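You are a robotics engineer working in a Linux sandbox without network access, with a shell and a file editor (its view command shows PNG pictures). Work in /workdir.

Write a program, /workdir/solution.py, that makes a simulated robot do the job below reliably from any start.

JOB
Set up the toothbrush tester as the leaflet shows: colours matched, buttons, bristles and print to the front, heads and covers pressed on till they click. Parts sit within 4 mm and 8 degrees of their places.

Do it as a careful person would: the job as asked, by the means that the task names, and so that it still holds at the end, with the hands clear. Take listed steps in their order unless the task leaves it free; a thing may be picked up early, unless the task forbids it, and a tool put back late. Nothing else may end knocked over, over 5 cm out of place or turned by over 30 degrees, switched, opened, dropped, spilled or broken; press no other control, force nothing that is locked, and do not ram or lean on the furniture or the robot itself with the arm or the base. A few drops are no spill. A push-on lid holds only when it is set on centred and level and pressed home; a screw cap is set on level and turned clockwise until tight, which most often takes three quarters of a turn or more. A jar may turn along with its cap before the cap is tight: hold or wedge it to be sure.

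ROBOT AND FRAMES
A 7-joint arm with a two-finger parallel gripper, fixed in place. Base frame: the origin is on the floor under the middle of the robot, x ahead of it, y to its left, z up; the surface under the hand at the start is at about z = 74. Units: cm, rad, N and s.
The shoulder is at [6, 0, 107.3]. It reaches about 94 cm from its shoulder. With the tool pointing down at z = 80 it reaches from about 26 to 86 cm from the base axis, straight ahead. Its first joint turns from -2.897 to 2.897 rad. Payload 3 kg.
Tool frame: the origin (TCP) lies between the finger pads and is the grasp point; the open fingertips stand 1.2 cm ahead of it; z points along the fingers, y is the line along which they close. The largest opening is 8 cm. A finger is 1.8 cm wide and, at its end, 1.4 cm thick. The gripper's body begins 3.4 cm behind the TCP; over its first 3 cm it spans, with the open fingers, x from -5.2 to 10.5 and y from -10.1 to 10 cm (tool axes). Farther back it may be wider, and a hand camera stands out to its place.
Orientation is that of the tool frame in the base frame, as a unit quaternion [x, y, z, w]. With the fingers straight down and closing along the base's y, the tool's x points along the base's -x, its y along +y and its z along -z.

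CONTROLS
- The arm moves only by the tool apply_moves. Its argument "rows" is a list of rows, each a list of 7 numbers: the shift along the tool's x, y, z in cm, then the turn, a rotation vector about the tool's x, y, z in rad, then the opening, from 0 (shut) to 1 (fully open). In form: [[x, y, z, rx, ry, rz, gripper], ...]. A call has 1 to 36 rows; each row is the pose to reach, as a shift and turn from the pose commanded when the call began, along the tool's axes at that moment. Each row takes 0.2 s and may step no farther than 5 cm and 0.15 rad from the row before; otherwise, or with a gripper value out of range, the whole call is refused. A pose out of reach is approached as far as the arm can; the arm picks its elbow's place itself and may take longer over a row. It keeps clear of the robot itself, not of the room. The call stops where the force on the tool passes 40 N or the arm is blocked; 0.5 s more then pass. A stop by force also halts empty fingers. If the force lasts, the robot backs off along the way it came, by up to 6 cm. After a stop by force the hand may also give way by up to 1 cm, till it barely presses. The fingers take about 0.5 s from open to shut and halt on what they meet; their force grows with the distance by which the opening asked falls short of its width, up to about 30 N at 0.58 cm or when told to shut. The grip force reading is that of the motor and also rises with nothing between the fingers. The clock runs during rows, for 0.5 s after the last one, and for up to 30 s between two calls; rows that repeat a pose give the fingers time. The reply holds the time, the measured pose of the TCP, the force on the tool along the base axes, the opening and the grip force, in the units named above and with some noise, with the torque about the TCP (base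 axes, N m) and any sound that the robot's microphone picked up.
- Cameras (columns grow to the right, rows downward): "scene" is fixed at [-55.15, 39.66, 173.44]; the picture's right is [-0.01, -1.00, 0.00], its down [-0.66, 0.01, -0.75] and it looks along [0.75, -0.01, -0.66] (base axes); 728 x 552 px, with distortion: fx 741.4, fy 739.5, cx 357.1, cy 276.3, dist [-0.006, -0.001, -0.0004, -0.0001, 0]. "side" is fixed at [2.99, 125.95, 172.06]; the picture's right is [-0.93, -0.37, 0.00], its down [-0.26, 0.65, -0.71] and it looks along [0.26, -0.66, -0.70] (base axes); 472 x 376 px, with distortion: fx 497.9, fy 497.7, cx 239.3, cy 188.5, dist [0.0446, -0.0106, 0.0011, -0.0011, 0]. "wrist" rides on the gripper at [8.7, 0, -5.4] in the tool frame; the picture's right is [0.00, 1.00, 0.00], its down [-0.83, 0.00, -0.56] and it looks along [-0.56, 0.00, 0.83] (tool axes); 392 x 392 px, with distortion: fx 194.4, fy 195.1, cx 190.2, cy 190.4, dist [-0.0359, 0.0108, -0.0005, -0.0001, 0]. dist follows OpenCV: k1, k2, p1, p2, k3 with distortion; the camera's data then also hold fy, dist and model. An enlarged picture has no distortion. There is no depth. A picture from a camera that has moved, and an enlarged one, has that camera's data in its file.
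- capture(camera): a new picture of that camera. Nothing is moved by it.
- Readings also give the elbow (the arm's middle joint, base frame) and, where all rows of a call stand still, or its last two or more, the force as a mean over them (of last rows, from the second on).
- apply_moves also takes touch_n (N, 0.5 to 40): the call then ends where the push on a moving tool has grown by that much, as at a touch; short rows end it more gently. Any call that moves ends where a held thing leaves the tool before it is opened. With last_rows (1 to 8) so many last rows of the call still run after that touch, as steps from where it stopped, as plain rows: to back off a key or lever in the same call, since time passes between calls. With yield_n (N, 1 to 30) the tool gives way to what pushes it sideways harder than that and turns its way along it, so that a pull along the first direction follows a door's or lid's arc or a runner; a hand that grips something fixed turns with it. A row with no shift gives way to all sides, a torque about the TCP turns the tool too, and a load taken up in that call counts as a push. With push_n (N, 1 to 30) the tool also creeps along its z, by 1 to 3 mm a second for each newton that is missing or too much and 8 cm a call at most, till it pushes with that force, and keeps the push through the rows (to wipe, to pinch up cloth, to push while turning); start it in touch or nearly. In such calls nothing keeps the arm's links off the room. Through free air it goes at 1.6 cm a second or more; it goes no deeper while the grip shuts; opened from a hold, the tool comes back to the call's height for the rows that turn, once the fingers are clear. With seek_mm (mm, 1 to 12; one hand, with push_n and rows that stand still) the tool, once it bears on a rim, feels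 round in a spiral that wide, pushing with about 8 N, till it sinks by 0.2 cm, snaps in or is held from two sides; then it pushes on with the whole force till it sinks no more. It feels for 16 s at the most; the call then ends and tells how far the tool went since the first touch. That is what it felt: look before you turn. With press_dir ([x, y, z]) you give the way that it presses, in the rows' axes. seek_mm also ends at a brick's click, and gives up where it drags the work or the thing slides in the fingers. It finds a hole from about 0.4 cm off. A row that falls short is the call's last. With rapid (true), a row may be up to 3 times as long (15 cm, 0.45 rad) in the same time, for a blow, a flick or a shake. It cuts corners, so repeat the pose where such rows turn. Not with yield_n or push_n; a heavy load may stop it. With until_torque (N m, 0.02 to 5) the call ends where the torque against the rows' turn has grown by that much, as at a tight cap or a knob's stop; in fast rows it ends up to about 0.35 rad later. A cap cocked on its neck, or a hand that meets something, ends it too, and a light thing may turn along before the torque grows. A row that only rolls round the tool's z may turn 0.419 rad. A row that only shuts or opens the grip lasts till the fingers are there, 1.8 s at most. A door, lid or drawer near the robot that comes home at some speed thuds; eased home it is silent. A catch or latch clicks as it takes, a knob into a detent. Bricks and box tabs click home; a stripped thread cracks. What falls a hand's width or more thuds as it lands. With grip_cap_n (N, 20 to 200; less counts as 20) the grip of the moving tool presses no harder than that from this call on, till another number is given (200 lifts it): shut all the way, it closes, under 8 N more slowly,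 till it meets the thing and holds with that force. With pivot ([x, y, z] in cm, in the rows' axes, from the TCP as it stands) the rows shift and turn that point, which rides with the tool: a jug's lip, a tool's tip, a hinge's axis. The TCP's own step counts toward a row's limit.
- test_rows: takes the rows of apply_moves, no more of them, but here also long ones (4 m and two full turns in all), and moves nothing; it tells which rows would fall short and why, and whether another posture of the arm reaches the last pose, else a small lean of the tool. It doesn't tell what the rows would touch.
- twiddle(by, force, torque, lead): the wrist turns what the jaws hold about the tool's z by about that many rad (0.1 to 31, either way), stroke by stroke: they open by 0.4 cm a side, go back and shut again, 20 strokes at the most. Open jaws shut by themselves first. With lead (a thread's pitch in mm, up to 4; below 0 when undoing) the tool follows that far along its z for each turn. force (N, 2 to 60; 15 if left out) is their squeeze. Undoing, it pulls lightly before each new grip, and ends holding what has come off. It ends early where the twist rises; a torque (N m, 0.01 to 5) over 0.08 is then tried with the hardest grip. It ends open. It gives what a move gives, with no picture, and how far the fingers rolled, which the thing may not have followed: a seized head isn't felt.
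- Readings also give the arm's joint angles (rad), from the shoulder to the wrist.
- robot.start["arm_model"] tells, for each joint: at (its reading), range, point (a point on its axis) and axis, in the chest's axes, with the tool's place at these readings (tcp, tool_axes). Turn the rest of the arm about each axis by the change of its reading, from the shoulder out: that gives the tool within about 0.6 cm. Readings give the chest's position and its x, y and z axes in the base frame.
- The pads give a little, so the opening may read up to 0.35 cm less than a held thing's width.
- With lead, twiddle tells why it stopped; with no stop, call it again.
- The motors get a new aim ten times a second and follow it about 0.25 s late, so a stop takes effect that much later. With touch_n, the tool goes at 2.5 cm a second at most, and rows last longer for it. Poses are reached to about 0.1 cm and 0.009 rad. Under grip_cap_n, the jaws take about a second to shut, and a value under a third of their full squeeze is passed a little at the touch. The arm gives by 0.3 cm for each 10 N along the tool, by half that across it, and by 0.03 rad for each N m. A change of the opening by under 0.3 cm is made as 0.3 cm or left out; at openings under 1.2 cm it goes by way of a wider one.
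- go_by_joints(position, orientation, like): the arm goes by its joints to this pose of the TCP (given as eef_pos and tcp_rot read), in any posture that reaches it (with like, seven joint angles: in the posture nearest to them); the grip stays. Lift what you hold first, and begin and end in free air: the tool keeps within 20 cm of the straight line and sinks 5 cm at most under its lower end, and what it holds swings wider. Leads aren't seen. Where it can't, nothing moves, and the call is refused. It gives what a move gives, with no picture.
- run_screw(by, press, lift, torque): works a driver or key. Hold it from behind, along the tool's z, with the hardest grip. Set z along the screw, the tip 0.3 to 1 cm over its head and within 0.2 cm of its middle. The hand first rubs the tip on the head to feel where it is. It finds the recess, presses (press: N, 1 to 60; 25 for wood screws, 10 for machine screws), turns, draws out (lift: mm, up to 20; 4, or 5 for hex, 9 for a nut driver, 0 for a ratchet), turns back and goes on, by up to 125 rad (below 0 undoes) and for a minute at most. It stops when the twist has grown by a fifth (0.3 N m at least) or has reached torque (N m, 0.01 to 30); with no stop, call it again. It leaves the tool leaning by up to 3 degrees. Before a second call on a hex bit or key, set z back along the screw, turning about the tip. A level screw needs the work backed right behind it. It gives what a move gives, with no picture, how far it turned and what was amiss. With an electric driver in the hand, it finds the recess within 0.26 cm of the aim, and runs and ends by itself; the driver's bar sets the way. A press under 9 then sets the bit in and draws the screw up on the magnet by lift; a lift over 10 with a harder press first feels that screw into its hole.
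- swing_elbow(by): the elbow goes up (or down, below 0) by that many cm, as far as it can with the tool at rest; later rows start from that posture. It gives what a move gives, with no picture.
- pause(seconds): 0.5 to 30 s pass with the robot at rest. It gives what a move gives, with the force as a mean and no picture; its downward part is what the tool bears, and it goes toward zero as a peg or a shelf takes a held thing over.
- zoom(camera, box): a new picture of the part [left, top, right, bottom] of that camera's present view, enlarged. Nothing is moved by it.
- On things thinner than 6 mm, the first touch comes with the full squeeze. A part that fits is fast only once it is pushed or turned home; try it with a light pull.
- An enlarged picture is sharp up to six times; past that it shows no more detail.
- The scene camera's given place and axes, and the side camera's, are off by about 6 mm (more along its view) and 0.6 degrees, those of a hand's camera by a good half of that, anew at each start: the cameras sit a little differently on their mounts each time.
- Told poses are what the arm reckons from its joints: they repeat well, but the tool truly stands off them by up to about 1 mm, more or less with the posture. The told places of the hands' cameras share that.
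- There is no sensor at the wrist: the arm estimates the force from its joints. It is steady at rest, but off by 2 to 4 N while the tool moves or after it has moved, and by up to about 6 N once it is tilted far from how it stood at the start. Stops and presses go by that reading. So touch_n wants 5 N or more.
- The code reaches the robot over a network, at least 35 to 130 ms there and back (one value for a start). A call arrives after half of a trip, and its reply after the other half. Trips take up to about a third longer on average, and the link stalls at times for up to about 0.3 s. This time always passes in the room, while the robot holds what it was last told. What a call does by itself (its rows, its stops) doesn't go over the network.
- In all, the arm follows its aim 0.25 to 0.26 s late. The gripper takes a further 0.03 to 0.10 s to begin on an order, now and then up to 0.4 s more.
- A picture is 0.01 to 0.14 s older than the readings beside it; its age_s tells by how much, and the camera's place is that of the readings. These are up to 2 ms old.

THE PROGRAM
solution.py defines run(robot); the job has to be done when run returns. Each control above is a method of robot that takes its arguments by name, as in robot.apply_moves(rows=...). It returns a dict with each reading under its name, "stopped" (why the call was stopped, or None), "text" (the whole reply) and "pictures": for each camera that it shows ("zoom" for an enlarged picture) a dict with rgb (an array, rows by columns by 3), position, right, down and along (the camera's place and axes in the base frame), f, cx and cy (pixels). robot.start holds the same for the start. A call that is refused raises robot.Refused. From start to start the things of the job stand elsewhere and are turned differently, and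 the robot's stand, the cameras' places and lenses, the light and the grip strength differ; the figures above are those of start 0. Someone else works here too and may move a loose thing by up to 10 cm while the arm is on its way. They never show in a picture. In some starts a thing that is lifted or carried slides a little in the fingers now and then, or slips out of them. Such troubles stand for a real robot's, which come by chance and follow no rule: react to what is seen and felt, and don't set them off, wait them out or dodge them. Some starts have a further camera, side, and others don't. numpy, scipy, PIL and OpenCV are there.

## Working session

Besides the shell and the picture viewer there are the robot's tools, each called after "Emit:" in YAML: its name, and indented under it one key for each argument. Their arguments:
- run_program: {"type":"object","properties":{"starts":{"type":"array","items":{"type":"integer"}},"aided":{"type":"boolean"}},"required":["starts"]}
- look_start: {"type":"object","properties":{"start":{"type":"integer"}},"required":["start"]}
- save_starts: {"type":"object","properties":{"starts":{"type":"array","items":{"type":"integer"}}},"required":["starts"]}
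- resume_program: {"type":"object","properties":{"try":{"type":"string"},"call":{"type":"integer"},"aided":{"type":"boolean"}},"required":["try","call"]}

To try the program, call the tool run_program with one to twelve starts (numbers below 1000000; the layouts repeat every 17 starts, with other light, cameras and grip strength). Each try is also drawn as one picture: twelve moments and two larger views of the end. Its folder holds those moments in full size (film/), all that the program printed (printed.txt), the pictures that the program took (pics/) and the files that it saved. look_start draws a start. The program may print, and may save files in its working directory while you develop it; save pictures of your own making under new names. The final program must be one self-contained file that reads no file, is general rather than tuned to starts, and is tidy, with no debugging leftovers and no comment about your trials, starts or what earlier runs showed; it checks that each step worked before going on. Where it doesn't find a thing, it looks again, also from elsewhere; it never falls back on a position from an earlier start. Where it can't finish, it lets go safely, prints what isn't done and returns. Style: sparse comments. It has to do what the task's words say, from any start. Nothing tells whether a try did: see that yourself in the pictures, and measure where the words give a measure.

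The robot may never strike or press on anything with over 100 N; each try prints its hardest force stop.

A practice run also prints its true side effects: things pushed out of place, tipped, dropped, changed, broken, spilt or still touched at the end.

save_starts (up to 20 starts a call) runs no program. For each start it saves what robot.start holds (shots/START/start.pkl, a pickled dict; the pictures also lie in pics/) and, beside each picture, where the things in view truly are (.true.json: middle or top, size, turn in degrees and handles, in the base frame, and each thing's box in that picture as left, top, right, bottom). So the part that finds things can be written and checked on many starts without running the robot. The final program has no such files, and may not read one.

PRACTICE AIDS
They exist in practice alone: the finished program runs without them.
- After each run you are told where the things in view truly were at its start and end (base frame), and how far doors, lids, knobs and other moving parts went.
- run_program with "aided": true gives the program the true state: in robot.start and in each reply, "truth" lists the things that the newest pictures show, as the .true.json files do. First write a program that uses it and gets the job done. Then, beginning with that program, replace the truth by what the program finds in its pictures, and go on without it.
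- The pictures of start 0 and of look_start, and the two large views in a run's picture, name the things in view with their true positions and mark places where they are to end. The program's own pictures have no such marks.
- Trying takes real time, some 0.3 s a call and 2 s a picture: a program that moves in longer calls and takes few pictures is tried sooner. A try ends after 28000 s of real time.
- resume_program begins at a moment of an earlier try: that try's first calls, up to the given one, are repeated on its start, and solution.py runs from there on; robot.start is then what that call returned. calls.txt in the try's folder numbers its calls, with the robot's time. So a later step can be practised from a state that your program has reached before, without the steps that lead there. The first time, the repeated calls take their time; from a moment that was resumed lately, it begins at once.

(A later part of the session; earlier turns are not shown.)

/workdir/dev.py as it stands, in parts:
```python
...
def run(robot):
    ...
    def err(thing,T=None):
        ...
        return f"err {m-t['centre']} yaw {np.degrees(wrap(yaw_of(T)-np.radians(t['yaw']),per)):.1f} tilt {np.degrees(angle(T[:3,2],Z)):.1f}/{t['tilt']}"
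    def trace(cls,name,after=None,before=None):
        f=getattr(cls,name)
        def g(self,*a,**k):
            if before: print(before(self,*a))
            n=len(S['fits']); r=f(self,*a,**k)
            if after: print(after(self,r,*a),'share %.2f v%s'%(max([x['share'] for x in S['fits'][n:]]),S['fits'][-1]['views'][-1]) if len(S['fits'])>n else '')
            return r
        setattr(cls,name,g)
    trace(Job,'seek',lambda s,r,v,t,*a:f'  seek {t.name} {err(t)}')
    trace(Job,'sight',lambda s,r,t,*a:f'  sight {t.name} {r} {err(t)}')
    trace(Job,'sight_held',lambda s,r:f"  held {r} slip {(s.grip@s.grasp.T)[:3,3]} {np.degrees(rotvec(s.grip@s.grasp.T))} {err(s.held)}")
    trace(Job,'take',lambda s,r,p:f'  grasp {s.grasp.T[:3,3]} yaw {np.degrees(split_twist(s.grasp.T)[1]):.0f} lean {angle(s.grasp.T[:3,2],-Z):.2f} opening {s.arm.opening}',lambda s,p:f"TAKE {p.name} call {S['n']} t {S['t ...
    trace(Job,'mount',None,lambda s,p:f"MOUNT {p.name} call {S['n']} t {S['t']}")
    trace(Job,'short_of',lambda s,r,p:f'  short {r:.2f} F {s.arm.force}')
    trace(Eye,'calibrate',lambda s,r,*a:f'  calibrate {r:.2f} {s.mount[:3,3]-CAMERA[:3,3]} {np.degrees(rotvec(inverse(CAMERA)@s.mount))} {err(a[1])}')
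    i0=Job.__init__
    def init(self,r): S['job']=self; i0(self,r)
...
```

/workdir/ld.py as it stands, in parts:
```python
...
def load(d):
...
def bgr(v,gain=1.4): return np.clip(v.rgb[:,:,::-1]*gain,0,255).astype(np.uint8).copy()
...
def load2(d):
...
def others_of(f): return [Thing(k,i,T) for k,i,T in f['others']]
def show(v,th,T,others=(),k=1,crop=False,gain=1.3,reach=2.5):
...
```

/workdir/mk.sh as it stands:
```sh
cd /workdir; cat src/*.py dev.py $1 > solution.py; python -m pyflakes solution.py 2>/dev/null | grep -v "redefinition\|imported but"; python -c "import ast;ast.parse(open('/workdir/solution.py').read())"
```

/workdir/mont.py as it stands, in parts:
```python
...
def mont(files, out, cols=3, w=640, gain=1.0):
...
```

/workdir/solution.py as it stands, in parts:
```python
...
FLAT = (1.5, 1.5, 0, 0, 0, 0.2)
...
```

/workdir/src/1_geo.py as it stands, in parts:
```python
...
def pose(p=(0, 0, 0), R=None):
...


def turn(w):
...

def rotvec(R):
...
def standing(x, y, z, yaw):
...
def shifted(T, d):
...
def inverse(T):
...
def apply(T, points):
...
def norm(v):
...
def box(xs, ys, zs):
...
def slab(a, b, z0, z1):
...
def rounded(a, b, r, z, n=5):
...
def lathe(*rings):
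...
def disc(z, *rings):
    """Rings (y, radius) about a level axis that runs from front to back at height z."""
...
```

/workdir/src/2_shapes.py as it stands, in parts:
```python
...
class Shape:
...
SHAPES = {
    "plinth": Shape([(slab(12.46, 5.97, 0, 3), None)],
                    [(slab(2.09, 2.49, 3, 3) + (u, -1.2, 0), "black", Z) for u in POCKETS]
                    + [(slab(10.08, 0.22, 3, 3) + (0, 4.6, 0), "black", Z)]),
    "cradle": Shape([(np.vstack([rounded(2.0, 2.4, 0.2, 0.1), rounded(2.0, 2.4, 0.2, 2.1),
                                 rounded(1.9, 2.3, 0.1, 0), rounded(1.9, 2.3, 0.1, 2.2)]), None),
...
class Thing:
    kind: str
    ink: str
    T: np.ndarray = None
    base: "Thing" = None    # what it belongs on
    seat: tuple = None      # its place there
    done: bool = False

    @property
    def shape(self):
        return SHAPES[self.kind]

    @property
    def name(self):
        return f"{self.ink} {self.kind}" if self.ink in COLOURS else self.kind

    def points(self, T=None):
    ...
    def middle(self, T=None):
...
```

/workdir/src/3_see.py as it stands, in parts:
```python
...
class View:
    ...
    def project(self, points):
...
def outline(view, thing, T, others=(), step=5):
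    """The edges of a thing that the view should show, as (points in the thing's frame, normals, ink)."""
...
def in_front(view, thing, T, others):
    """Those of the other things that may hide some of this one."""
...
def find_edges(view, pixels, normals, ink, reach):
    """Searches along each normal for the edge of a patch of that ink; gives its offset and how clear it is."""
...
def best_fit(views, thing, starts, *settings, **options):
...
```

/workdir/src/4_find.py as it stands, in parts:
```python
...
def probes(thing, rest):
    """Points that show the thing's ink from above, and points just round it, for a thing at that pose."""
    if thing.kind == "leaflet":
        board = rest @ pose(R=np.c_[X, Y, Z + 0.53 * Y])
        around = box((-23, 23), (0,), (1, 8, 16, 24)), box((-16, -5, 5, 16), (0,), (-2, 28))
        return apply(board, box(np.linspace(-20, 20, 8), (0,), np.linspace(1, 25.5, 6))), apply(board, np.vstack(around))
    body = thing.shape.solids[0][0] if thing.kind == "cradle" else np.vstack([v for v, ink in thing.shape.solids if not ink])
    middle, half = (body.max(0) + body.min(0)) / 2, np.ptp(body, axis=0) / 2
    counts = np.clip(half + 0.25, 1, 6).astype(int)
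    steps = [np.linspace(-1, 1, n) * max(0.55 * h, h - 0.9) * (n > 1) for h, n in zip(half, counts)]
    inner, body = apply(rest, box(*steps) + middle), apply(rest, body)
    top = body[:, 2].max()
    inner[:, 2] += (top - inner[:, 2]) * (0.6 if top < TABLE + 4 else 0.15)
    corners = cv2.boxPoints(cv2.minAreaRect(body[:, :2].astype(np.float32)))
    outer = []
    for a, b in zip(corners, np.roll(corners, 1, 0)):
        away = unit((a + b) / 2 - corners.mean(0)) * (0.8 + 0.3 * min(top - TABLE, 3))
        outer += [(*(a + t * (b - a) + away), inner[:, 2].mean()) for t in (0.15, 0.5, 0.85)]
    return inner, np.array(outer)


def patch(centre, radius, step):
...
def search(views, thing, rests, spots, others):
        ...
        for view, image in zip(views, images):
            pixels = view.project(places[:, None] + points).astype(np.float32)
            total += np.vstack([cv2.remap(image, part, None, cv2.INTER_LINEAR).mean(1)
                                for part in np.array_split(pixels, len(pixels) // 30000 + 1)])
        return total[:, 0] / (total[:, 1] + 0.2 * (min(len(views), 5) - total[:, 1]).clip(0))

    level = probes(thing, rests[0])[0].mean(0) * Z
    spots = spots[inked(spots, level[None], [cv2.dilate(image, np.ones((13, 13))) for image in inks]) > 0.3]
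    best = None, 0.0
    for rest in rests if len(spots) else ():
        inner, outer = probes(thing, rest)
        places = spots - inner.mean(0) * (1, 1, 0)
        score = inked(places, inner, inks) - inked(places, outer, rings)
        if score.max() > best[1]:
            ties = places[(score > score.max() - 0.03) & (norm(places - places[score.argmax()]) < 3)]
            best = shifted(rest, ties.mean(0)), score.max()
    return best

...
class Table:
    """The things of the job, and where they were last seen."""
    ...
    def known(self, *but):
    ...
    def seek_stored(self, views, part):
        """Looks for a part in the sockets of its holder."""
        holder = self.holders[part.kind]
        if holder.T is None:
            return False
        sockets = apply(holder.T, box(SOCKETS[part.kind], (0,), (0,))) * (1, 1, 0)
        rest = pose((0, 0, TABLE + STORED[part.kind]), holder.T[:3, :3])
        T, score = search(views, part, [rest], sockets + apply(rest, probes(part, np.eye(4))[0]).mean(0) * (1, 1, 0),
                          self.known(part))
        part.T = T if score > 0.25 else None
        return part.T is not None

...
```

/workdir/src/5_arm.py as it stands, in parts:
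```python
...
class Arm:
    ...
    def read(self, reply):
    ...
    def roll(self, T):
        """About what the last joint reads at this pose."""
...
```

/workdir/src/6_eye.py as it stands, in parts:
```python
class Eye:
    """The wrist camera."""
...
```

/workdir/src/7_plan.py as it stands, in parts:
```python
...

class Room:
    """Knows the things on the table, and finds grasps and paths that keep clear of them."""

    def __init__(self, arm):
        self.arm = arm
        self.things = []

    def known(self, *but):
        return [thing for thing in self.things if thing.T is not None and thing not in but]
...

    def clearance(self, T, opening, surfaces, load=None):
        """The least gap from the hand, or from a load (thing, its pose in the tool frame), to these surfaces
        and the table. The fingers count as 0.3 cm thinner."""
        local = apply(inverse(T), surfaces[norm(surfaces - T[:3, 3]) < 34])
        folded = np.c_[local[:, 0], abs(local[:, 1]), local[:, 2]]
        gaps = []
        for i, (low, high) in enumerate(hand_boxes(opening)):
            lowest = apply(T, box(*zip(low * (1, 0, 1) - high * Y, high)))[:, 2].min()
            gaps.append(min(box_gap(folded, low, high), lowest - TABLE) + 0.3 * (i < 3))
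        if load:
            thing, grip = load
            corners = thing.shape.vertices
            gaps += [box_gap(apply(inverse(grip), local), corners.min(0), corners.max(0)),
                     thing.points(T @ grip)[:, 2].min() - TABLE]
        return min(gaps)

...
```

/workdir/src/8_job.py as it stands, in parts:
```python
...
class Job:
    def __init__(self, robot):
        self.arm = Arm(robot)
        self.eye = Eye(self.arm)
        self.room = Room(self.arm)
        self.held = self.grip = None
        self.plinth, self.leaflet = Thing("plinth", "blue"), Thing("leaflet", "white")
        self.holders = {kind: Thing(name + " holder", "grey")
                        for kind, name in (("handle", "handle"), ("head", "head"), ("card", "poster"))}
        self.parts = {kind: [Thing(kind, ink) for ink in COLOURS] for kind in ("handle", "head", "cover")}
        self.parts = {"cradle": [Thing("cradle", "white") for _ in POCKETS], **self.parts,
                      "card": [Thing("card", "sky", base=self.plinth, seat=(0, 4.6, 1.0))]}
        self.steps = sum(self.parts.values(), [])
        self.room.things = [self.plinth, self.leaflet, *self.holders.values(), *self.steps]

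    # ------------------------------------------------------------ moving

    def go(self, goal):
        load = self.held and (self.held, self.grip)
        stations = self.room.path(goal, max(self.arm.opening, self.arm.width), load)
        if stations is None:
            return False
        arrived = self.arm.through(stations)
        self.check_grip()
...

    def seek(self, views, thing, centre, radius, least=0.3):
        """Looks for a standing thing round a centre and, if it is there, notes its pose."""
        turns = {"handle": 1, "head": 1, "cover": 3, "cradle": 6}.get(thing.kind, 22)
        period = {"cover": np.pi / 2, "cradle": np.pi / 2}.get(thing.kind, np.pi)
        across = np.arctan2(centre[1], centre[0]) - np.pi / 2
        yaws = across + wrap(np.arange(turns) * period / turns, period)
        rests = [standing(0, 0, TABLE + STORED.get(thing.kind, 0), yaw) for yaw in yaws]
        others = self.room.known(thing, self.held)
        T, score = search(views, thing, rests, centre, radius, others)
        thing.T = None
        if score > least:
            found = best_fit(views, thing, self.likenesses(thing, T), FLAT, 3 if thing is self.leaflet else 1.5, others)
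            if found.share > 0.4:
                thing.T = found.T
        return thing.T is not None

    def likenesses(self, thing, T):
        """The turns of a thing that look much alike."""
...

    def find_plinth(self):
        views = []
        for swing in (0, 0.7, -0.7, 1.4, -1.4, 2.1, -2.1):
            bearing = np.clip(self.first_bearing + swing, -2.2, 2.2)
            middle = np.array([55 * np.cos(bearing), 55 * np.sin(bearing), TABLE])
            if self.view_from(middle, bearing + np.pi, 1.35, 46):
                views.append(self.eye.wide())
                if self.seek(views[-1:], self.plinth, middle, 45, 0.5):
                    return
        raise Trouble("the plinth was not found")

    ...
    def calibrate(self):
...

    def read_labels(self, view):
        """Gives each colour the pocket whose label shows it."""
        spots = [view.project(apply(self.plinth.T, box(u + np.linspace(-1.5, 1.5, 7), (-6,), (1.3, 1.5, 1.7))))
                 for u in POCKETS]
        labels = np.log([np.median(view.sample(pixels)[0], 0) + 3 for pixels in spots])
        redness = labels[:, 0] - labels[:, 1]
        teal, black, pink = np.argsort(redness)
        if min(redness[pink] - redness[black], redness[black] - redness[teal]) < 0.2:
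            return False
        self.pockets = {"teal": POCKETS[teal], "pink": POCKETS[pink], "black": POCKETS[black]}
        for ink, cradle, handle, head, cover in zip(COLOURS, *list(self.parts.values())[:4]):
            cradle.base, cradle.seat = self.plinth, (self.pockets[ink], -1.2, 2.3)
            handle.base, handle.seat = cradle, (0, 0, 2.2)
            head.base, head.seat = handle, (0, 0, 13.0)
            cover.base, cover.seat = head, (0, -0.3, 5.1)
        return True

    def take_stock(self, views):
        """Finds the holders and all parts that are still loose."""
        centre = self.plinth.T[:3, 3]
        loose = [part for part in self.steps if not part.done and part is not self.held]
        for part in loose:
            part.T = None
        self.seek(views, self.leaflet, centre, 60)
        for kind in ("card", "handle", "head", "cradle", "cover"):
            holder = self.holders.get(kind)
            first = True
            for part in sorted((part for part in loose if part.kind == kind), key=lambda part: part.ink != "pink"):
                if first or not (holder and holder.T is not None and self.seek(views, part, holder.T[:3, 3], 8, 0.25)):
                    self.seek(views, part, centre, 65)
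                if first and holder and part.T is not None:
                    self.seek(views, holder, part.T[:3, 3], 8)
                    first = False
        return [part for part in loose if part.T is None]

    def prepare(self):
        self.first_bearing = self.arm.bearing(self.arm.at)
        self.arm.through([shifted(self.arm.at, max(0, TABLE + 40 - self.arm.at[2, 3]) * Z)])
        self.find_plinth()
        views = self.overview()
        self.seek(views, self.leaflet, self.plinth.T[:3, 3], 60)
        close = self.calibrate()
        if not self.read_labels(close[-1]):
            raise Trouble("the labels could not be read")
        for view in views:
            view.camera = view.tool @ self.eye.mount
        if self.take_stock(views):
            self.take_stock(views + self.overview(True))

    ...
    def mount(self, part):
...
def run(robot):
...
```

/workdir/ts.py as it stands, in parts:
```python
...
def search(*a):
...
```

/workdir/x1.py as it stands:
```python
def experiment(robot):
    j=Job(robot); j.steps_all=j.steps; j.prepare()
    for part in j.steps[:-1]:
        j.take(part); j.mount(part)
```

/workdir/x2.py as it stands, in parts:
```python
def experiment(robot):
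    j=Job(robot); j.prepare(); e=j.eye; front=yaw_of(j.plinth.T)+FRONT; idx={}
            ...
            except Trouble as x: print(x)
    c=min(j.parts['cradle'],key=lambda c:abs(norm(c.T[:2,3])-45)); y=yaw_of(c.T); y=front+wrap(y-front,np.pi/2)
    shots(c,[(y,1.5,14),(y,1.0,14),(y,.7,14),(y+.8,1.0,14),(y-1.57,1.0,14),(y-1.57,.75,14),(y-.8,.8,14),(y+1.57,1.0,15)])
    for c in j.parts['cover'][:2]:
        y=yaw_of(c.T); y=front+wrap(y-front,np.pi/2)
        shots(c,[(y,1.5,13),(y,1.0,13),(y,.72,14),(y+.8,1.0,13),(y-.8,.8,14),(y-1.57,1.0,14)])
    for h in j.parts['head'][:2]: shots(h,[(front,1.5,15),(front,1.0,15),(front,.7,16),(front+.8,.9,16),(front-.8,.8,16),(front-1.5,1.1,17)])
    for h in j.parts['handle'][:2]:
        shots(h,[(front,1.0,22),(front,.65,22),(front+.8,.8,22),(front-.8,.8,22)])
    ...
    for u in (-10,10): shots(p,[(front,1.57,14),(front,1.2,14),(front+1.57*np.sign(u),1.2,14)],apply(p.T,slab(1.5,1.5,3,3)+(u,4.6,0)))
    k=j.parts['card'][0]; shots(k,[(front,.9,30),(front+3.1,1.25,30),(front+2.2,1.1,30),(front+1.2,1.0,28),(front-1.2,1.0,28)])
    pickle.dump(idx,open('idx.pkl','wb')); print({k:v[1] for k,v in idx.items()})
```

```bash
cd /workdir; python - <<'E'
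s=open('src/4_find.py').read()
a=s.index('    if thing.kind == "leaflet":'); b=s.index("    body = thing.shape")
s=s[:a]+'''    if thing.kind in ("leaflet", "card"):
        half, low, high, lean = (21, 1, 26.5, 0.53) if thing.kind == "leaflet" else (10, 5, 14, 0)
        board = rest @ pose(R=np.c_[X, Y, Z + lean * Y])
        across, up = np.linspace(1 - half, half - 1, 8), np.linspace(low, high - 1, 5)
        around = box((-half - 2, half + 2), (0,), up), box(across[::2], (0,), (-2, high + 2))
        return apply(board, box(across, (0,), up)), apply(board, np.vstack(around))
'''+s[b:]
s=s.replace('''        T, score = search(views, part, [rest], sockets + apply(rest, probes(part, np.eye(4))[0]).mean(0) * (1, 1, 0),
                          self.known(part))
        part.T = T if score > 0.25 else None
''','''        T, score = search(views, part, [rest], np.vstack([patch(s, 0.3, 0.15) for s in sockets]), self.known(part))
        part.T = shifted(rest, sockets[norm(sockets - T[:3, 3]).argmin()]) if score > 0.2 else None
''')
s=s.replace('''    best = None, 0.0
''','''    for refuted in thing.refuted:
        spots = spots[norm(spots[:, :2] - refuted[:2]) > 1.5]
    best = None, 0.0
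''')
open('src/4_find.py','w').write(s)
s=open('src/2_shapes.py').read()
s=s.replace('''    done: bool = False
''','''    done: bool = False
    refuted: tuple = ()     # places where a close look did not find it
''')
open('src/2_shapes.py','w').write(s)
E
python ts.py
```

```text
_start8 5s plinth 1.00/0.1 ghea:0.86 gpos:0.63 wcra:0.95 wcra:0.90(16d) wcra:0.77 than:0.69 phan:0.70 bhan:0.63 thea:0.54 phea:0.89 bhea:0.62 tcov:0.88(-12d) pcov:0.77(33d) bcov:0.88(27d) scar:0.80
_start1 4s plinth 1.00/0.1 wlea:0.56 ghan:0.58 ghea:0.79 gpos:0.65 wcra:0.91 wcra:0.88 wcra:0.77 than:0.56 phan:0.70 bhan:0.43 thea:0.72 phea:0.93 bhea:0.85 tcov:0.77 pcov:0.77(-13d) bcov:0.88 scar:0.79
_start3 4s plinth 0.98/0.1 wlea:0.54 ghan:0.57 ghea:0.87 gpos:0.59 wcra:0.96 wcra:0.95 wcra:0.88 than:0.75 phan:0.73 bhan:0.55 thea:0.46 phea:0.87 bhea:0.57 tcov:0.77 pcov:0.77(-15d) bcov:0.88(-17d) scar:0.64
_start6 5s plinth 1.00/0.1 wlea:0.53 ghan:0.57 ghea:0.83 gpos:0.65 wcra:0.88 wcra:0.88 wcra:0.77 than:0.71 phan:0.77 bhan:0.59 thea:0.70 phea:0.71 bhea:0.55 tcov:0.95(-9d) pcov:0.77(10d) bcov:0.88(-19d) scar:0.83
_start9 4s plinth 1.00/0.1 wlea:0.51 ghan:0.55 ghea:0.88 gpos:0.66 wcra:0.95 wcra:0.88 wcra:0.77 than:0.84 phan:0.80 bhan:0.66 thea:0.66 phea:0.80 bhea:0.54 tcov:0.88(12d) pcov:0.95(19d) bcov:0.88(10d) scar:0.84
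start11 4s plinth 1.00/0.1 wlea:0.51 ghan:0.69 ghea:0.80 gpos:0.65 wcra:0.93 wcra:0.88 wcra:0.77 than:0.62 phan:0.64 bhan:0.52 thea:0.45 phea:0.75 bhea:0.51 tcov:0.77(17d) pcov:0.77(14d) bcov:0.94(-11d) scar:0.79
start12 4s plinth 1.00/0.1 wlea:0.58 ghan:0.54 ghea:0.83 gpos:0.65 wcra:0.88 wcra:0.88 wcra:0.77 than:0.85 phan:0.82 bhan:0.68 thea:0.31 phea:0.80 bhea:0.37 tcov:0.77(-16d) pcov:0.88 bcov:0.95(15d) scar:0.77
start13 4s plinth 1.00/0.1 wlea:0.56 ghan:0.60 ghea:0.74 gpos:0.66 wcra:0.94 wcra:0.77 wcra:0.76 than:0.68 phan:0.67 bhan:0.59 thea:0.59 phea:0.89 bhea:0.63 tcov:0.88(-17d) pcov:0.77 bcov:0.88(14d) scar:0.79
start14 4s plinth 1.00/0.1 wlea:0.47 ghan:0.55 ghea:0.82 gpos:0.64 wcra:0.98 wcra:0.98 wcra:0.81 than:0.81 phan:0.82 bhan:0.65 thea:0.58 phea:0.81 bhea:0.62 tcov:0.77(21d) pcov:0.77 bcov:0.88(-18d) scar:0.74
_start0 4s plinth 1.00/0.3 wlea:0.59 ghan:0.50 ghea:0.78 gpos:0.63 wcra:0.92 wcra:0.90 wcra:0.87 than:0.73 phan:0.80 bhan:0.65 thea:0.42 phea:0.76 bhea:0.32 tcov:0.77(16d) pcov:0.73(15d) bcov:0.88(-17d) scar:0.85
_start8 4s plinth 0.99/0.2 wlea:0.59 ghan:0.63 ghea:0.82 gpos:0.59**0.5** wcra:0.95 wcra:0.94(15d) wcra:0.77 than:0.82 phan:0.72 bhan:0.67 thea:0.34 phea:0.68 bhea:0.28 tcov:0.77(-13d) pcov:0.77(-12d) bcov:0.88(26d) scar:0.75
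```

```bash
cd /workdir; python - <<'E'
s=open('src/7_plan.py').read()
a=s.index("class Room:"); b=s.index("    def clearance")
s=s[:a]+'''class Planner:
    """Finds grasps and paths that the arm reaches and that keep clear of the things on the table."""

    def __init__(self, arm, table):
        self.arm, self.table = arm, table

    def surfaces(self, *but):
        return np.vstack([np.zeros((1, 3))] + [apply(thing.T, thing.shape.skin) for thing in self.table.known(*but)])

'''+s[b:]
open('src/7_plan.py','w').write(s)
s=open('src/8_job.py').read()
a=s.index("        self.room = Room"); b=s.index("    # ------------------------------------------------------------ moving")
s=s[:a]+'''        self.table = Table()
        self.planner = Planner(self.arm, self.table)
        self.plinth = self.table.plinth
        self.held = self.grip = None

'''+s[b:]
a=s.index("    def seek("); b=s.index("    def find_plinth"); s=s[:a]+s[b:]
a=s.index("    def read_labels("); b=s.index("    def prepare"); s=s[:a]+s[b:]
s=s.replace("self.room.known","self.table.known").replace("self.room.","self.planner.").replace("self.seek(views[-1:], self.plinth, middle, 45, 0.5)","self.table.seek(views[-1:], self.plinth, middle, 45)")
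s=s.replace("self.seek(views, self.leaflet","self.table.seek(views, self.table.leaflet").replace("self.read_labels","self.table.read_labels").replace("self.take_stock","self.table.take_stock").replace("self.likenesses","likenesses").replace("self.steps","self.table.parts")
open('src/8_job.py','w').write(s)
s=open('dev.py').read()
s=s.replace("trace(Job,'seek',lambda s,r,v,t,*a:f'  seek {t.name} {err(t)}')","trace(Table,'take_stock',lambda s,r,*a:'  stock '+'; '.join(f'{t.name} {err(t)}' for t in [*s.holders.values(),*s.parts] if not t.done and (t.T is None or bad(t))))")
s=s.replace("    def trace(","""    def bad(thing):
        c=[t for k,i,t in S['truth'] if (k,i)==(thing.kind,thing.ink)]
        return c and min(norm((t['centre']-thing.middle())[:2]) for t in c)>0.6
    def trace(""").replace("j.steps","j.table.parts")
open('dev.py','w').write(s)
s=open('x2.py').read()
s=s.replace("j.parts['cradle']","j.table.parts[:3]").replace("j.parts['cover'][:2]","j.table.parts[9:11]").replace("j.parts['head'][:2]","j.table.parts[6:8]").replace("j.parts['handle'][:2]","j.table.parts[3:5]").replace("j.parts['card'][0]","j.table.parts[-1]")
open('x2.py','w').write(s)
E
sed -i 's/j.steps_all=j.steps; //;s/j.steps/j.table.parts/' x1.py; sh mk.sh x2.py
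```

```text
(no output)
```

Emit:
run_program:
  starts: [8]
  aided: true

```text
start 8: the program ran to its end; ended at 281 s after 133 calls; force stops 0; side effects: none; picture: runs/013_start8/film.png
truly, at the start (base frame, cm): brush cradle middle [28.8, 40.4, 75.6], turned -111.0 degrees; teal toothbrush handle middle [22.8, 66.7, 82.0], turned -24.0 degrees; brush cradle middle [7.1, 66.7, 75.6], turned 52.0 degrees; pink toothbrush handle middle [28.5, 64.2, 82.0], turned -24.0 degrees; brush cradle middle [33.3, 83.9, 75.6], turned -123.0 degrees; black toothbrush handle middle [17.1, 69.2, 82.0], turned -24.0 degrees; back card middle [67.2, 30.0, 81.4], turned -63.0 degrees; teal brush head middle [57.5, 22.8, 78.7], turned -37.0 degrees; teal head cover middle [40.6, 19.5, 75.0], turned -27.0 degrees; pink brush head middle [48.7, 29.5, 78.7], turned -37.0 degrees; pink head cover middle [46.5, 12.7, 75.0], turned -163.0 degrees; black brush head middle [53.1, 26.1, 78.7], turned -37.0 degrees; black head cover middle [43.9, 24.6, 75.0], turned -67.0 degrees; tester plinth middle [40.0, 47.0, 75.5], turned -45.0 degrees; head holder middle [53.1, 26.2, 75.3], turned -37.0 degrees; poster holder middle [67.2, 30.0, 75.3], turned -63.0 degrees
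truly, at the end (base frame, cm): brush cradle middle [28.8, 40.4, 75.6], turned -111.0 degrees; teal toothbrush handle middle [22.8, 66.7, 82.0], turned -24.0 degrees; brush cradle middle [7.1, 66.7, 75.6], turned 52.0 degrees; pink toothbrush handle middle [28.5, 64.2, 82.0], turned -24.0 degrees; brush cradle middle [33.3, 83.9, 75.6], turned -123.0 degrees; black toothbrush handle middle [17.1, 69.2, 82.0], turned -24.0 degrees; back card middle [67.2, 30.0, 81.4], turned -63.0 degrees; teal brush head middle [57.5, 22.8, 78.7], turned -37.0 degrees; teal head cover middle [40.6, 19.5, 75.0], turned -27.0 degrees; pink brush head middle [48.7, 29.5, 78.7], turned -37.0 degrees; pink head cover middle [46.5, 12.7, 75.0], turned -163.0 degrees; black brush head middle [53.1, 26.1, 78.7], turned -37.0 degrees; black head cover middle [43.9, 24.6, 75.0], turned -67.0 degrees; poster holder middle [67.2, 30.0, 75.3], turned -63.0 degrees; head holder middle [53.1, 26.2, 75.3], turned -37.0 degrees; tester plinth middle [40.0, 47.0, 75.5], turned -45.0 degrees
```

```bash
cd /workdir; cat runs/013*/out.txt | cut -c1-620 | tail -42
```

```text
  calibrate 0.30 [-0.11  0.13 -0.02] [ 0.35  0.05 -0.34] err [-0.09  0.03 -0.07] yaw -0.1 tilt 0.0/0 
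  stock  share 1.00 v5
{('cradle', 'white'): [12, 13, 14, 15, 16, 17, 18], ('cover', 'teal'): [19, 20, 21, 22, 23], ('cover', 'pink'): [24, 25, 26, 27], ('head', 'teal'): [28, 29, 30, 31, 32], ('head', 'pink'): [33, 34, 35, 36, 37, 38], ('handle', 'teal'): [39, 40, 41, 42, 43, 44, 45], ('handle', 'pink'): [46, 47, 48, 49, 50, 51, 52, 53], ('plinth', 'blue'): [54, 55, 56, 57, 58, 59], ('card', 'sky'): [60, 61, 62, 63, 64]}
END calls 133 t 280.6 done 0
```

```bash
cd /workdir; cat > t2.py <<'E'
from ld import *
V,F,m=load2('runs/013_start8')
mont([bgr(V[i],1.3) for i in (12,14,17,19,22,23,35,36,38,47,51,52,54,57,58,60,61,62,63,64)],'v/a.png',5,300)
E
python t2.py
```

```text
(no output)
```

View /workdir/v/a.png

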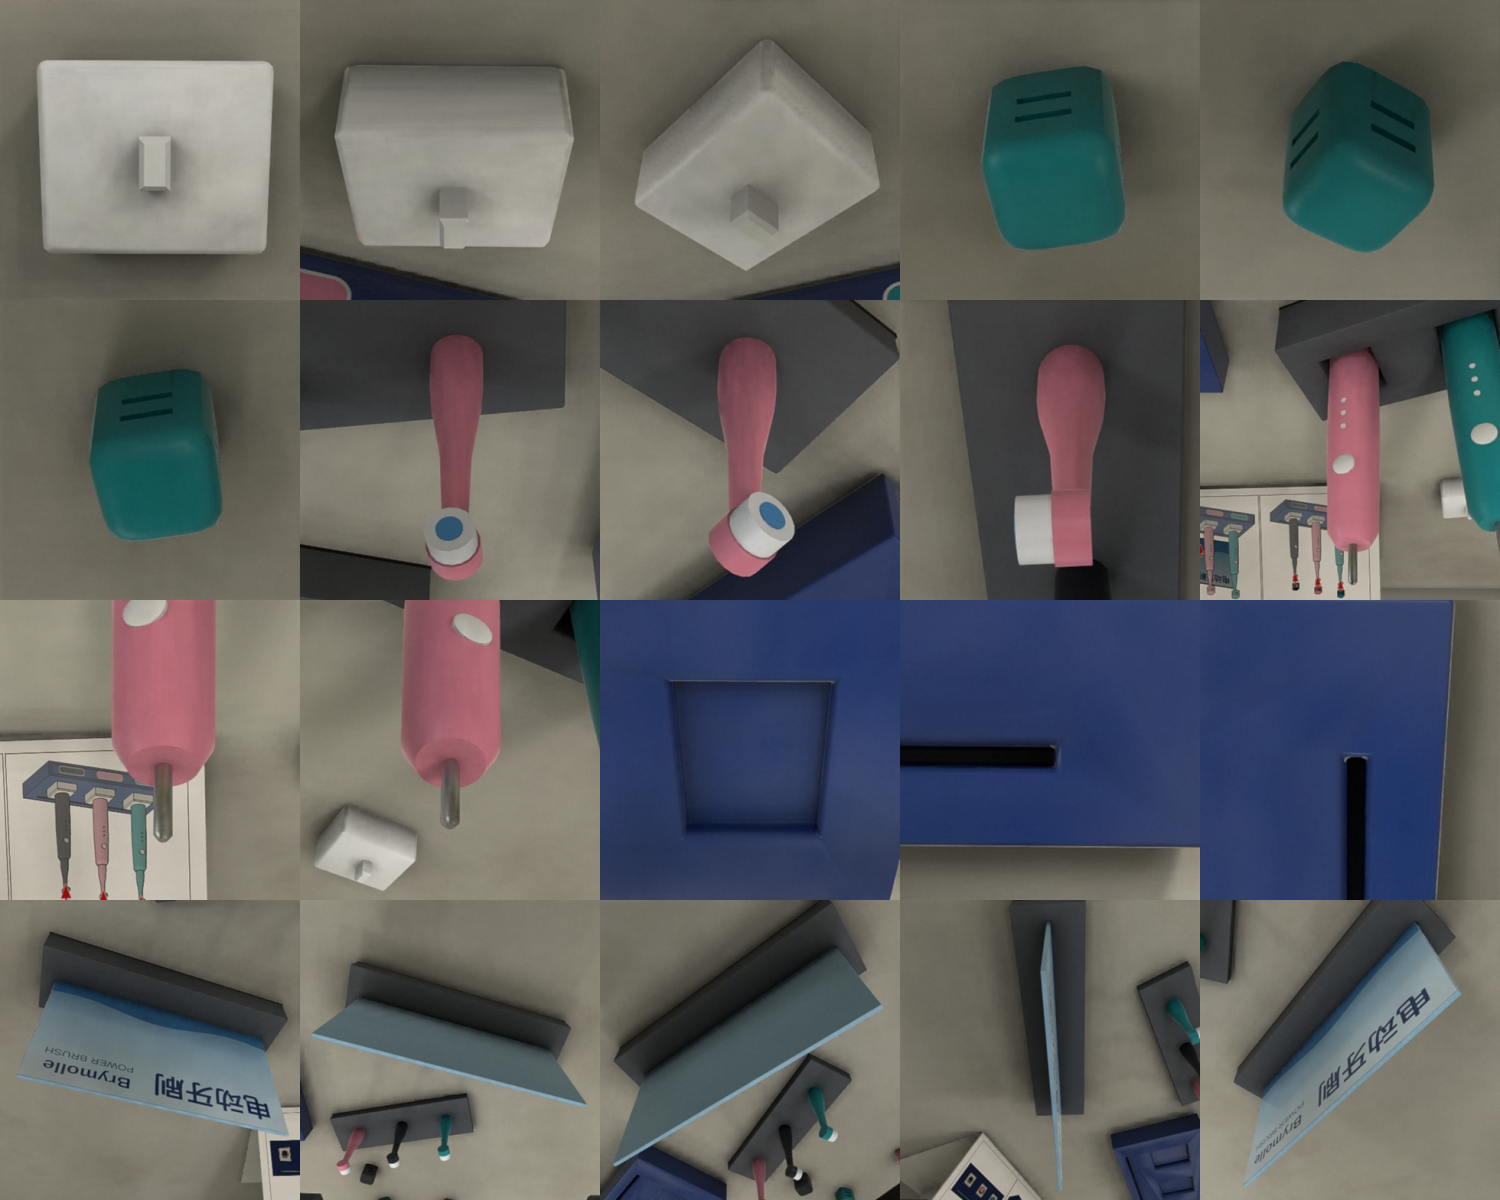

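```bash
cd /workdir; cat > ref.py <<'E'
from ld import *
import ld,sys
V,F,m=load2('runs/013_start8'); idx=pickle.load(open('runs/013_start8/idx.pkl','rb'))
class S:
    def __init__(s,solids,marks=()): s.solids=solids; s.marks=marks; s.vertices=np.vstack([v for v,_ in solids])
def vents(w,z1,z2,h,y):
    return [(apply(standing(0,0,0,k*np.pi/2),box((-w,w),(-y,),(z-h,z+h))),"black",turn(k*np.pi/2*Z)@-Y) for k in range(4) for z in (z1,z2)]
MODELS={
'cradle':([2.0,2.4,.2,.15,2.05,.12,2.2],lambda a,b,r,z0,z1,c,h:S([(np.vstack([rounded(a,b,r,z0),rounded(a,b,r,z1),rounded(a-c,b-c,r/2,0),rounded(a-c,b-c,r/2,h)]),None),(np.vstack([slab(0.5,0.3,2.2,3.1),slab(0.4,0.2,3.1,3.2)]),None)])),
'cover':([.95,.35,1.75,.85,2.0,.65,2.1,.45,.75,1.3,.07],lambda a,r,z1,a2,z2,a3,z3,w,v1,v2,h:S([(np.vstack([rounded(a,a,r,0),rounded(a,a,r,z1),rounded(a2,a2,r*.85,z2),rounded(a3,a3,r*.6,z3)]),None)],vents(w,v1,v2,h,a))),
'head':([.6,.68,1.0,.66,1.9,.42,3.5,.31,6.3,.6,.3,.3,.55,.9,.3],lambda r0,r1,z1,r2,z2,r3,z3,r4,zd,rd,y0,y1,rb,yb,rs:S([(lathe((0,r0),(z1,r1),(z2,r2),(z3,r3)),None),(lathe((z3,r3),(5.9,r4)),None),(disc(zd,(y0,rd),(-y1,rd)),None),(disc(zd,(-y1,rb),(-yb,rb)),'bristle')],[(disc(zd,(-yb-.02,rs)),'sky',-Y)])),
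'handle':([1.35,1.33,1.15,12.2,.75,13,.18,14.65,.08,14.8,9.6,1.25,.53,5.8,.8,1.33,.15],lambda r0,r1,r2,z2,r3,z3,rs,zs,rt,zt,zb,yb,rb,zl,dl,yl,rl:S([(lathe((0,1.3),(.2,r0),(6,r1),(z2,r2),(z3,r3)),None),(lathe((z3,rs),(zs,rs),(zt,rt)),'steel')],[(disc(zb,(-yb,rb)),'white',-Y)]+[(disc(zl+k*dl,(-yl,rl)),'white',-Y) for k in range(3)])),
'plinth':([12.46,5.97,10.08,.22,4.6],lambda a,b,l,w,v:S([(slab(a,b,0,3),None)],[(slab(l,w,3,3)+(0,v,0),'black',Z)])),
}
def hulldist(px,found):
    h=cv2.convexHull(px.astype(np.float32),returnPoints=False)[:,0]; a=px[h]; run=np.roll(a,-1,0)-a; n=np.c_[run[:,1],-run[:,0]]/np.maximum(norm(run),1e-9)[:,None]
    n*=np.sign(((a-a.mean(0))*n).sum()); return (found@n.T-(a*n).sum(1)).max(1)
for kind in sys.argv[1:]:
    p0,build=MODELS[kind]; p0=np.array(p0,float); n=len(p0); inst=[]
    for (k,ink),(T,ids) in idx.items():
        if k!=kind: continue
        th=Thing(k,ink,T); vs=[V[i] for i in (ids+list(range(6,12)) if k=='plinth' else ids)]
        oth=others_of(F[-1])
        oth=[o for o in oth if norm(o.T[:3,3]-T[:3,3])>.5]
        SHAPES[kind]=Shape(build(*p0).solids,build(*p0).marks)
        f=best_fit(vs,th,likenesses(th,T)[:2 if k in('cradle','cover') else 1],FLAT,.4,oth); inst.append((th,f.T,vs,oth)); print(k,ink,f.share)
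    nv=sum(len(i[2]) for i in inst); x=np.r_[p0,np.zeros(4*len(inst)+3*nv)]
    def poses(x):
        out=[]; c=n+4*len(inst)
        for j,(th,T,vs,oth) in enumerate(inst):
            for v in vs: out.append((th,v,shifted(T@standing(*x[n+4*j:n+4*j+4]),x[c:c+3]),oth)); c+=3
        return out
    for reach in (10,6,4,3,2):
        sh=build(*x[:n]); SHAPES[kind]=sh; data=[]
        for th,v,T,oth in poses(x):
            pieces=[a for a,_ in sh.solids]+[a for a,_,_ in sh.marks]
            for pts,nr,ink in outline(v,th,T,in_front(v,th,T,oth)):
                px=v.project(apply(T,pts)); off,cl=find_edges(v,px,nr,ink,reach)
                k=np.argmin([abs(hulldist(v.project(apply(T,a)),px)).mean() for a in pieces]); data.append((v.id,k,(px+nr*off[:,None])[cl>.5]))
        def res(x):
            sh=build(*x[:n]); pieces=[a for a,_ in sh.solids]+[a for a,_,_ in sh.marks]; P={v.id:(v,T) for th,v,T,o in poses(x)}
            return np.concatenate([hulldist(P[i][0].project(apply(P[i][1],pieces[k])),f) for i,k,f in data if len(f)]+[(x[:n]-p0)/.1,x[n+4*len(inst):]/.01,x[n+2:n+4*len(inst):4]/.05])
        r=optimize.least_squares(res,x,loss='cauchy',f_scale=reach/3,diff_step=None,max_nfev=8); x=r.x
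    print(kind,'median',np.median(abs(r.fun)).round(2),'\n',p0,'\n',x[:n],'\n pose',x[n:n+4*len(inst)],'view sd',x[n+4*len(inst):].reshape(-1,3).std(0))
    SHAPES[kind]=build(*x[:n]); ims=[show(v,th,T,oth) for th,v,T,oth in poses(x)]; mont(ims[:12],f'v/{kind}.png',4,330)
E
time python ref.py cradle cover head handle plinth
```

```text
cradle white 0.7862116991643454
cradle median 0.08 
 [2.   2.4  0.2  0.15 2.05 0.12 2.2 ] 
 [1.987 2.384 0.217 0.193 2.029 0.11  2.146] 
 pose [-0.02  -0.001  0.039 -0.   ] view sd [0.015 0.03  0.012]
cover teal 0.3780578206078577
cover pink 0.5149384885764499
cover median 0.18 
 [0.95 0.35 1.75 0.85 2.   0.65 2.1  0.45 0.75 1.3  0.07] 
 [0.945 0.461 1.741 0.866 1.926 0.661 2.107 0.395 0.797 1.295 0.075] 
 pose [-0.017  0.    -0.008 -0.015 -0.059 -0.004  0.076  0.004] view sd [0.039 0.026 0.021]
head teal 0.5856662933930571
head pink 0.5342741935483871
head median 0.22 
 [0.6  0.68 1.   0.66 1.9  0.42 3.5  0.31 6.3  0.6  0.3  0.3  0.55 0.9  0.3 ] 
 [0.72  0.721 1.141 0.658 1.971 0.401 3.57  0.281 6.27  0.613 0.296 0.306 0.557 0.882 0.312] 
 pose [ 0.012 -0.043  0.075 -0.001  0.007 -0.031  0.09   0.022] view sd [0.025 0.018 0.008]Traceback (most recent call last):
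  File "/workdir/ref.py", line 26, in <module>
    f=best_fit(vs,th,likenesses(th,T)[:2 if k in('cradle','cover') else 1],FLAT,.4,oth); inst.append((th,f.T,vs,oth)); print(k,ink,f.share)
  File "<string>", line 390, in best_fit
  File "<string>", line 368, in fit
  File "<string>", line 337, in matches
  File "<string>", line 300, in outline
  File "<string>", line 207, in hides
AttributeError: 'S' object has no attribute 'planes'

real	0m11.680s
user	0m18.369s
sys	0m0.227s
```

```bash
cd /workdir; python ref.py handle;python ref.py plinth; python - <<'E'
import cv2,numpy as np
ims=[cv2.imread(f'/workdir/v/{k}.png') for k in ('cover','head','handle')]
cv2.imwrite('/workdir/v/a.png',np.vstack([ims[0][:330],ims[1][330:660],ims[2][330:660]]))
E
```

```text
handle teal 0.7387791741472173
handle pink 0.7493936944219887
plinth blue 0.8650229837024656
plinth median 0.14 
 [12.46  5.97 10.08  0.22  4.6 ] 
 [12.473  5.974 10.002  0.164  4.569] 
 pose [-0.003  0.03  -0.052 -0.   ] view sd [0.055 0.082 0.127]Traceback (most recent call last):
  File "/workdir/ref.py", line 37, in <module>
    for pts,nr,ink in outline(v,th,T,in_front(v,th,T,oth)):
                      ~~~~~~~^^^^^^^^^^^^^^^^^^^^^^^^^^^^^
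  File "<string>", line 300, in outline
  File "<string>", line 207, in hides
AttributeError: 'S' object has no attribute 'planes'
[ WARN:0@0.045] global loadsave.cpp:275 findDecoder imread_('/workdir/v/handle.png'): can't open/read file: check file path/integrity
Traceback (most recent call last):
  File "<stdin>", line 3, in <module>
TypeError: 'NoneType' object is not subscriptable
```

View /workdir/v/a.png

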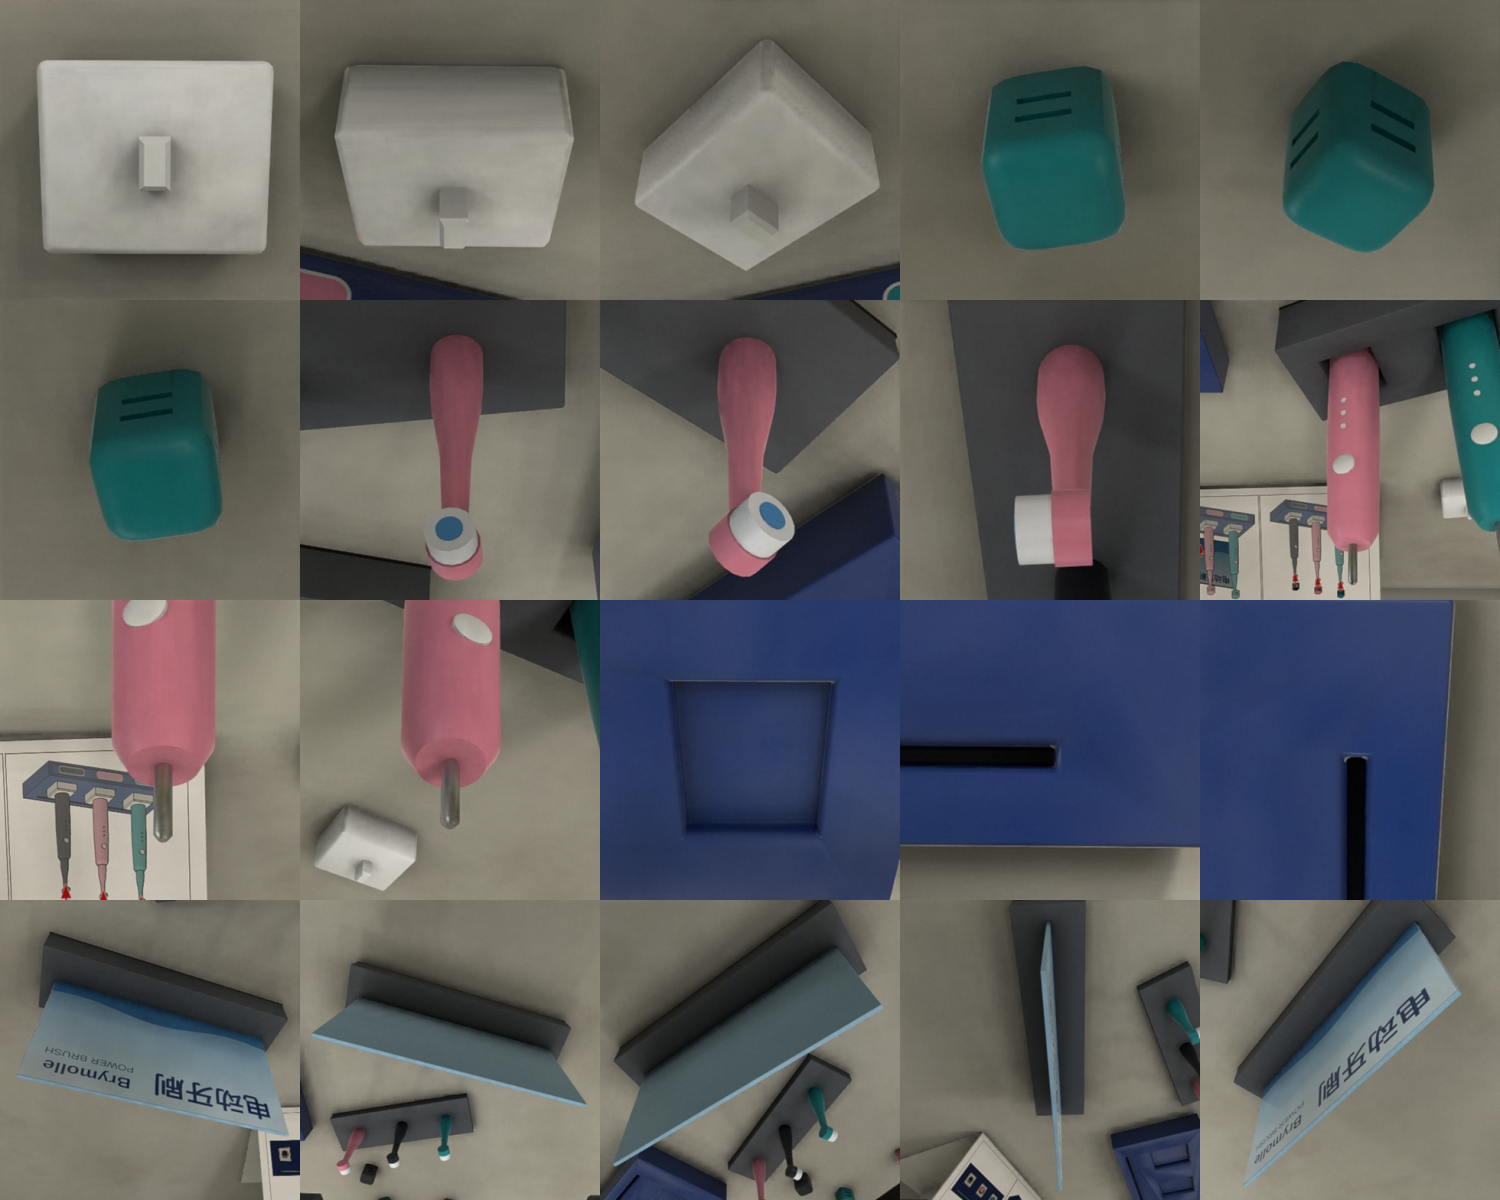

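```bash
cd /workdir; python - <<'E'
s=open('src/2_shapes.py').read()
a=s.index('    "plinth": Shape('); b=s.index('    "cradle": Shape')
s=s[:a]+'''    "plinth": Shape([(slab(12.47, 5.97, 0, 3), None)], [(slab(10.05, 0.2, 2.93, 2.93) + (0, 4.6, 0), "black", Z)]),
'''+s[b:]
open('src/2_shapes.py','w').write(s)
s=open('ref.py').read()
s=s.replace("s.marks=marks;","s.marks=marks; s.planes=[];").replace("class S:","""e=Eye.__new__(Eye); pl=[o for o in others_of(F[-1]) if o.kind=='plinth'][0]; print(e.calibrate(V[6:12],pl),e.mount[:3,3]-m[:3,3],np.degrees(rotvec(inverse(m)@e.mount)),pl.T[:3,3])
for v in V: v.camera=v.tool@e.mount
class S:""").replace("slab(l,w,3,3)","slab(l,w,2.93,2.93)")
open('ref.py','w').write(s)
E
python ref.py cradle cover head handle plinth;  python - <<'E'
import cv2,numpy as np
ims=[cv2.imread(f'/workdir/v/{k}.png') for k in ('cover','head','handle')]
cv2.imwrite('/workdir/v/a.png',np.vstack([ims[0][:330],ims[1][330:660],ims[2][330:660]]))
E
```

```text
0.12756085767038972 [ 0.082  0.005 -0.055] [-0.111 -0.021  0.089] [39.916 47.049 73.945]
cradle white 0.7312806158152554
cradle median 0.08 
 [2.   2.4  0.2  0.15 2.05 0.12 2.2 ] 
 [2.003 2.403 0.219 0.168 2.018 0.092 2.127] 
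 pose [-0.012  0.001  0.01  -0.   ] view sd [0.012 0.029 0.01 ]
cover teal 0.5147801009372747
cover pink 0.5692850838481907
cover median 0.18 
 [0.95 0.35 1.75 0.85 2.   0.65 2.1  0.45 0.75 1.3  0.07] 
 [0.95  0.464 1.745 0.858 1.953 0.65  2.1   0.397 0.798 1.298 0.075] 
 pose [ 0.026 -0.031 -0.011  0.013 -0.053  0.027  0.069 -0.003] view sd [0.036 0.026 0.019]
head teal 0.6168539325842697
head pink 0.5842583249243188
head median 0.25 
 [0.6  0.68 1.   0.66 1.9  0.42 3.5  0.31 6.3  0.6  0.3  0.3  0.55 0.9  0.3 ] 
 [0.723 0.726 1.139 0.662 1.986 0.404 3.59  0.283 6.299 0.618 0.296 0.313 0.561 0.891 0.314] 
 pose [ 0.011 -0.038  0.039 -0.001  0.002 -0.032  0.046  0.011] view sd [0.03  0.016 0.016]
handle teal 0.7087813620071685
handle pink 0.6892109500805152
handle median 0.23 
 [ 1.35  1.33  1.15 12.2   0.75 13.    0.18 14.65  0.08 14.8   9.6   1.25  0.53  5.8   0.8   1.33  0.15] 
 [ 1.362  1.36   1.149 11.695  0.791 12.307  0.196 13.96   0.1   14.099  8.797  1.261  0.527  5.074  0.805  1.373  0.137] 
 pose [ 0.025  0.041  0.726  0.026  0.004 -0.006  0.736  0.02 ] view sd [0.022 0.012 0.021]
plinth blue 0.8601340033500837
plinth median 0.18 
 [12.46  5.97 10.08  0.22  4.6 ] 
 [12.508  5.983 10.057  0.161  4.6  ] 
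 pose [-0.016 -0.015 -0.044 -0.002] view sd [0.044 0.04  0.042]
```

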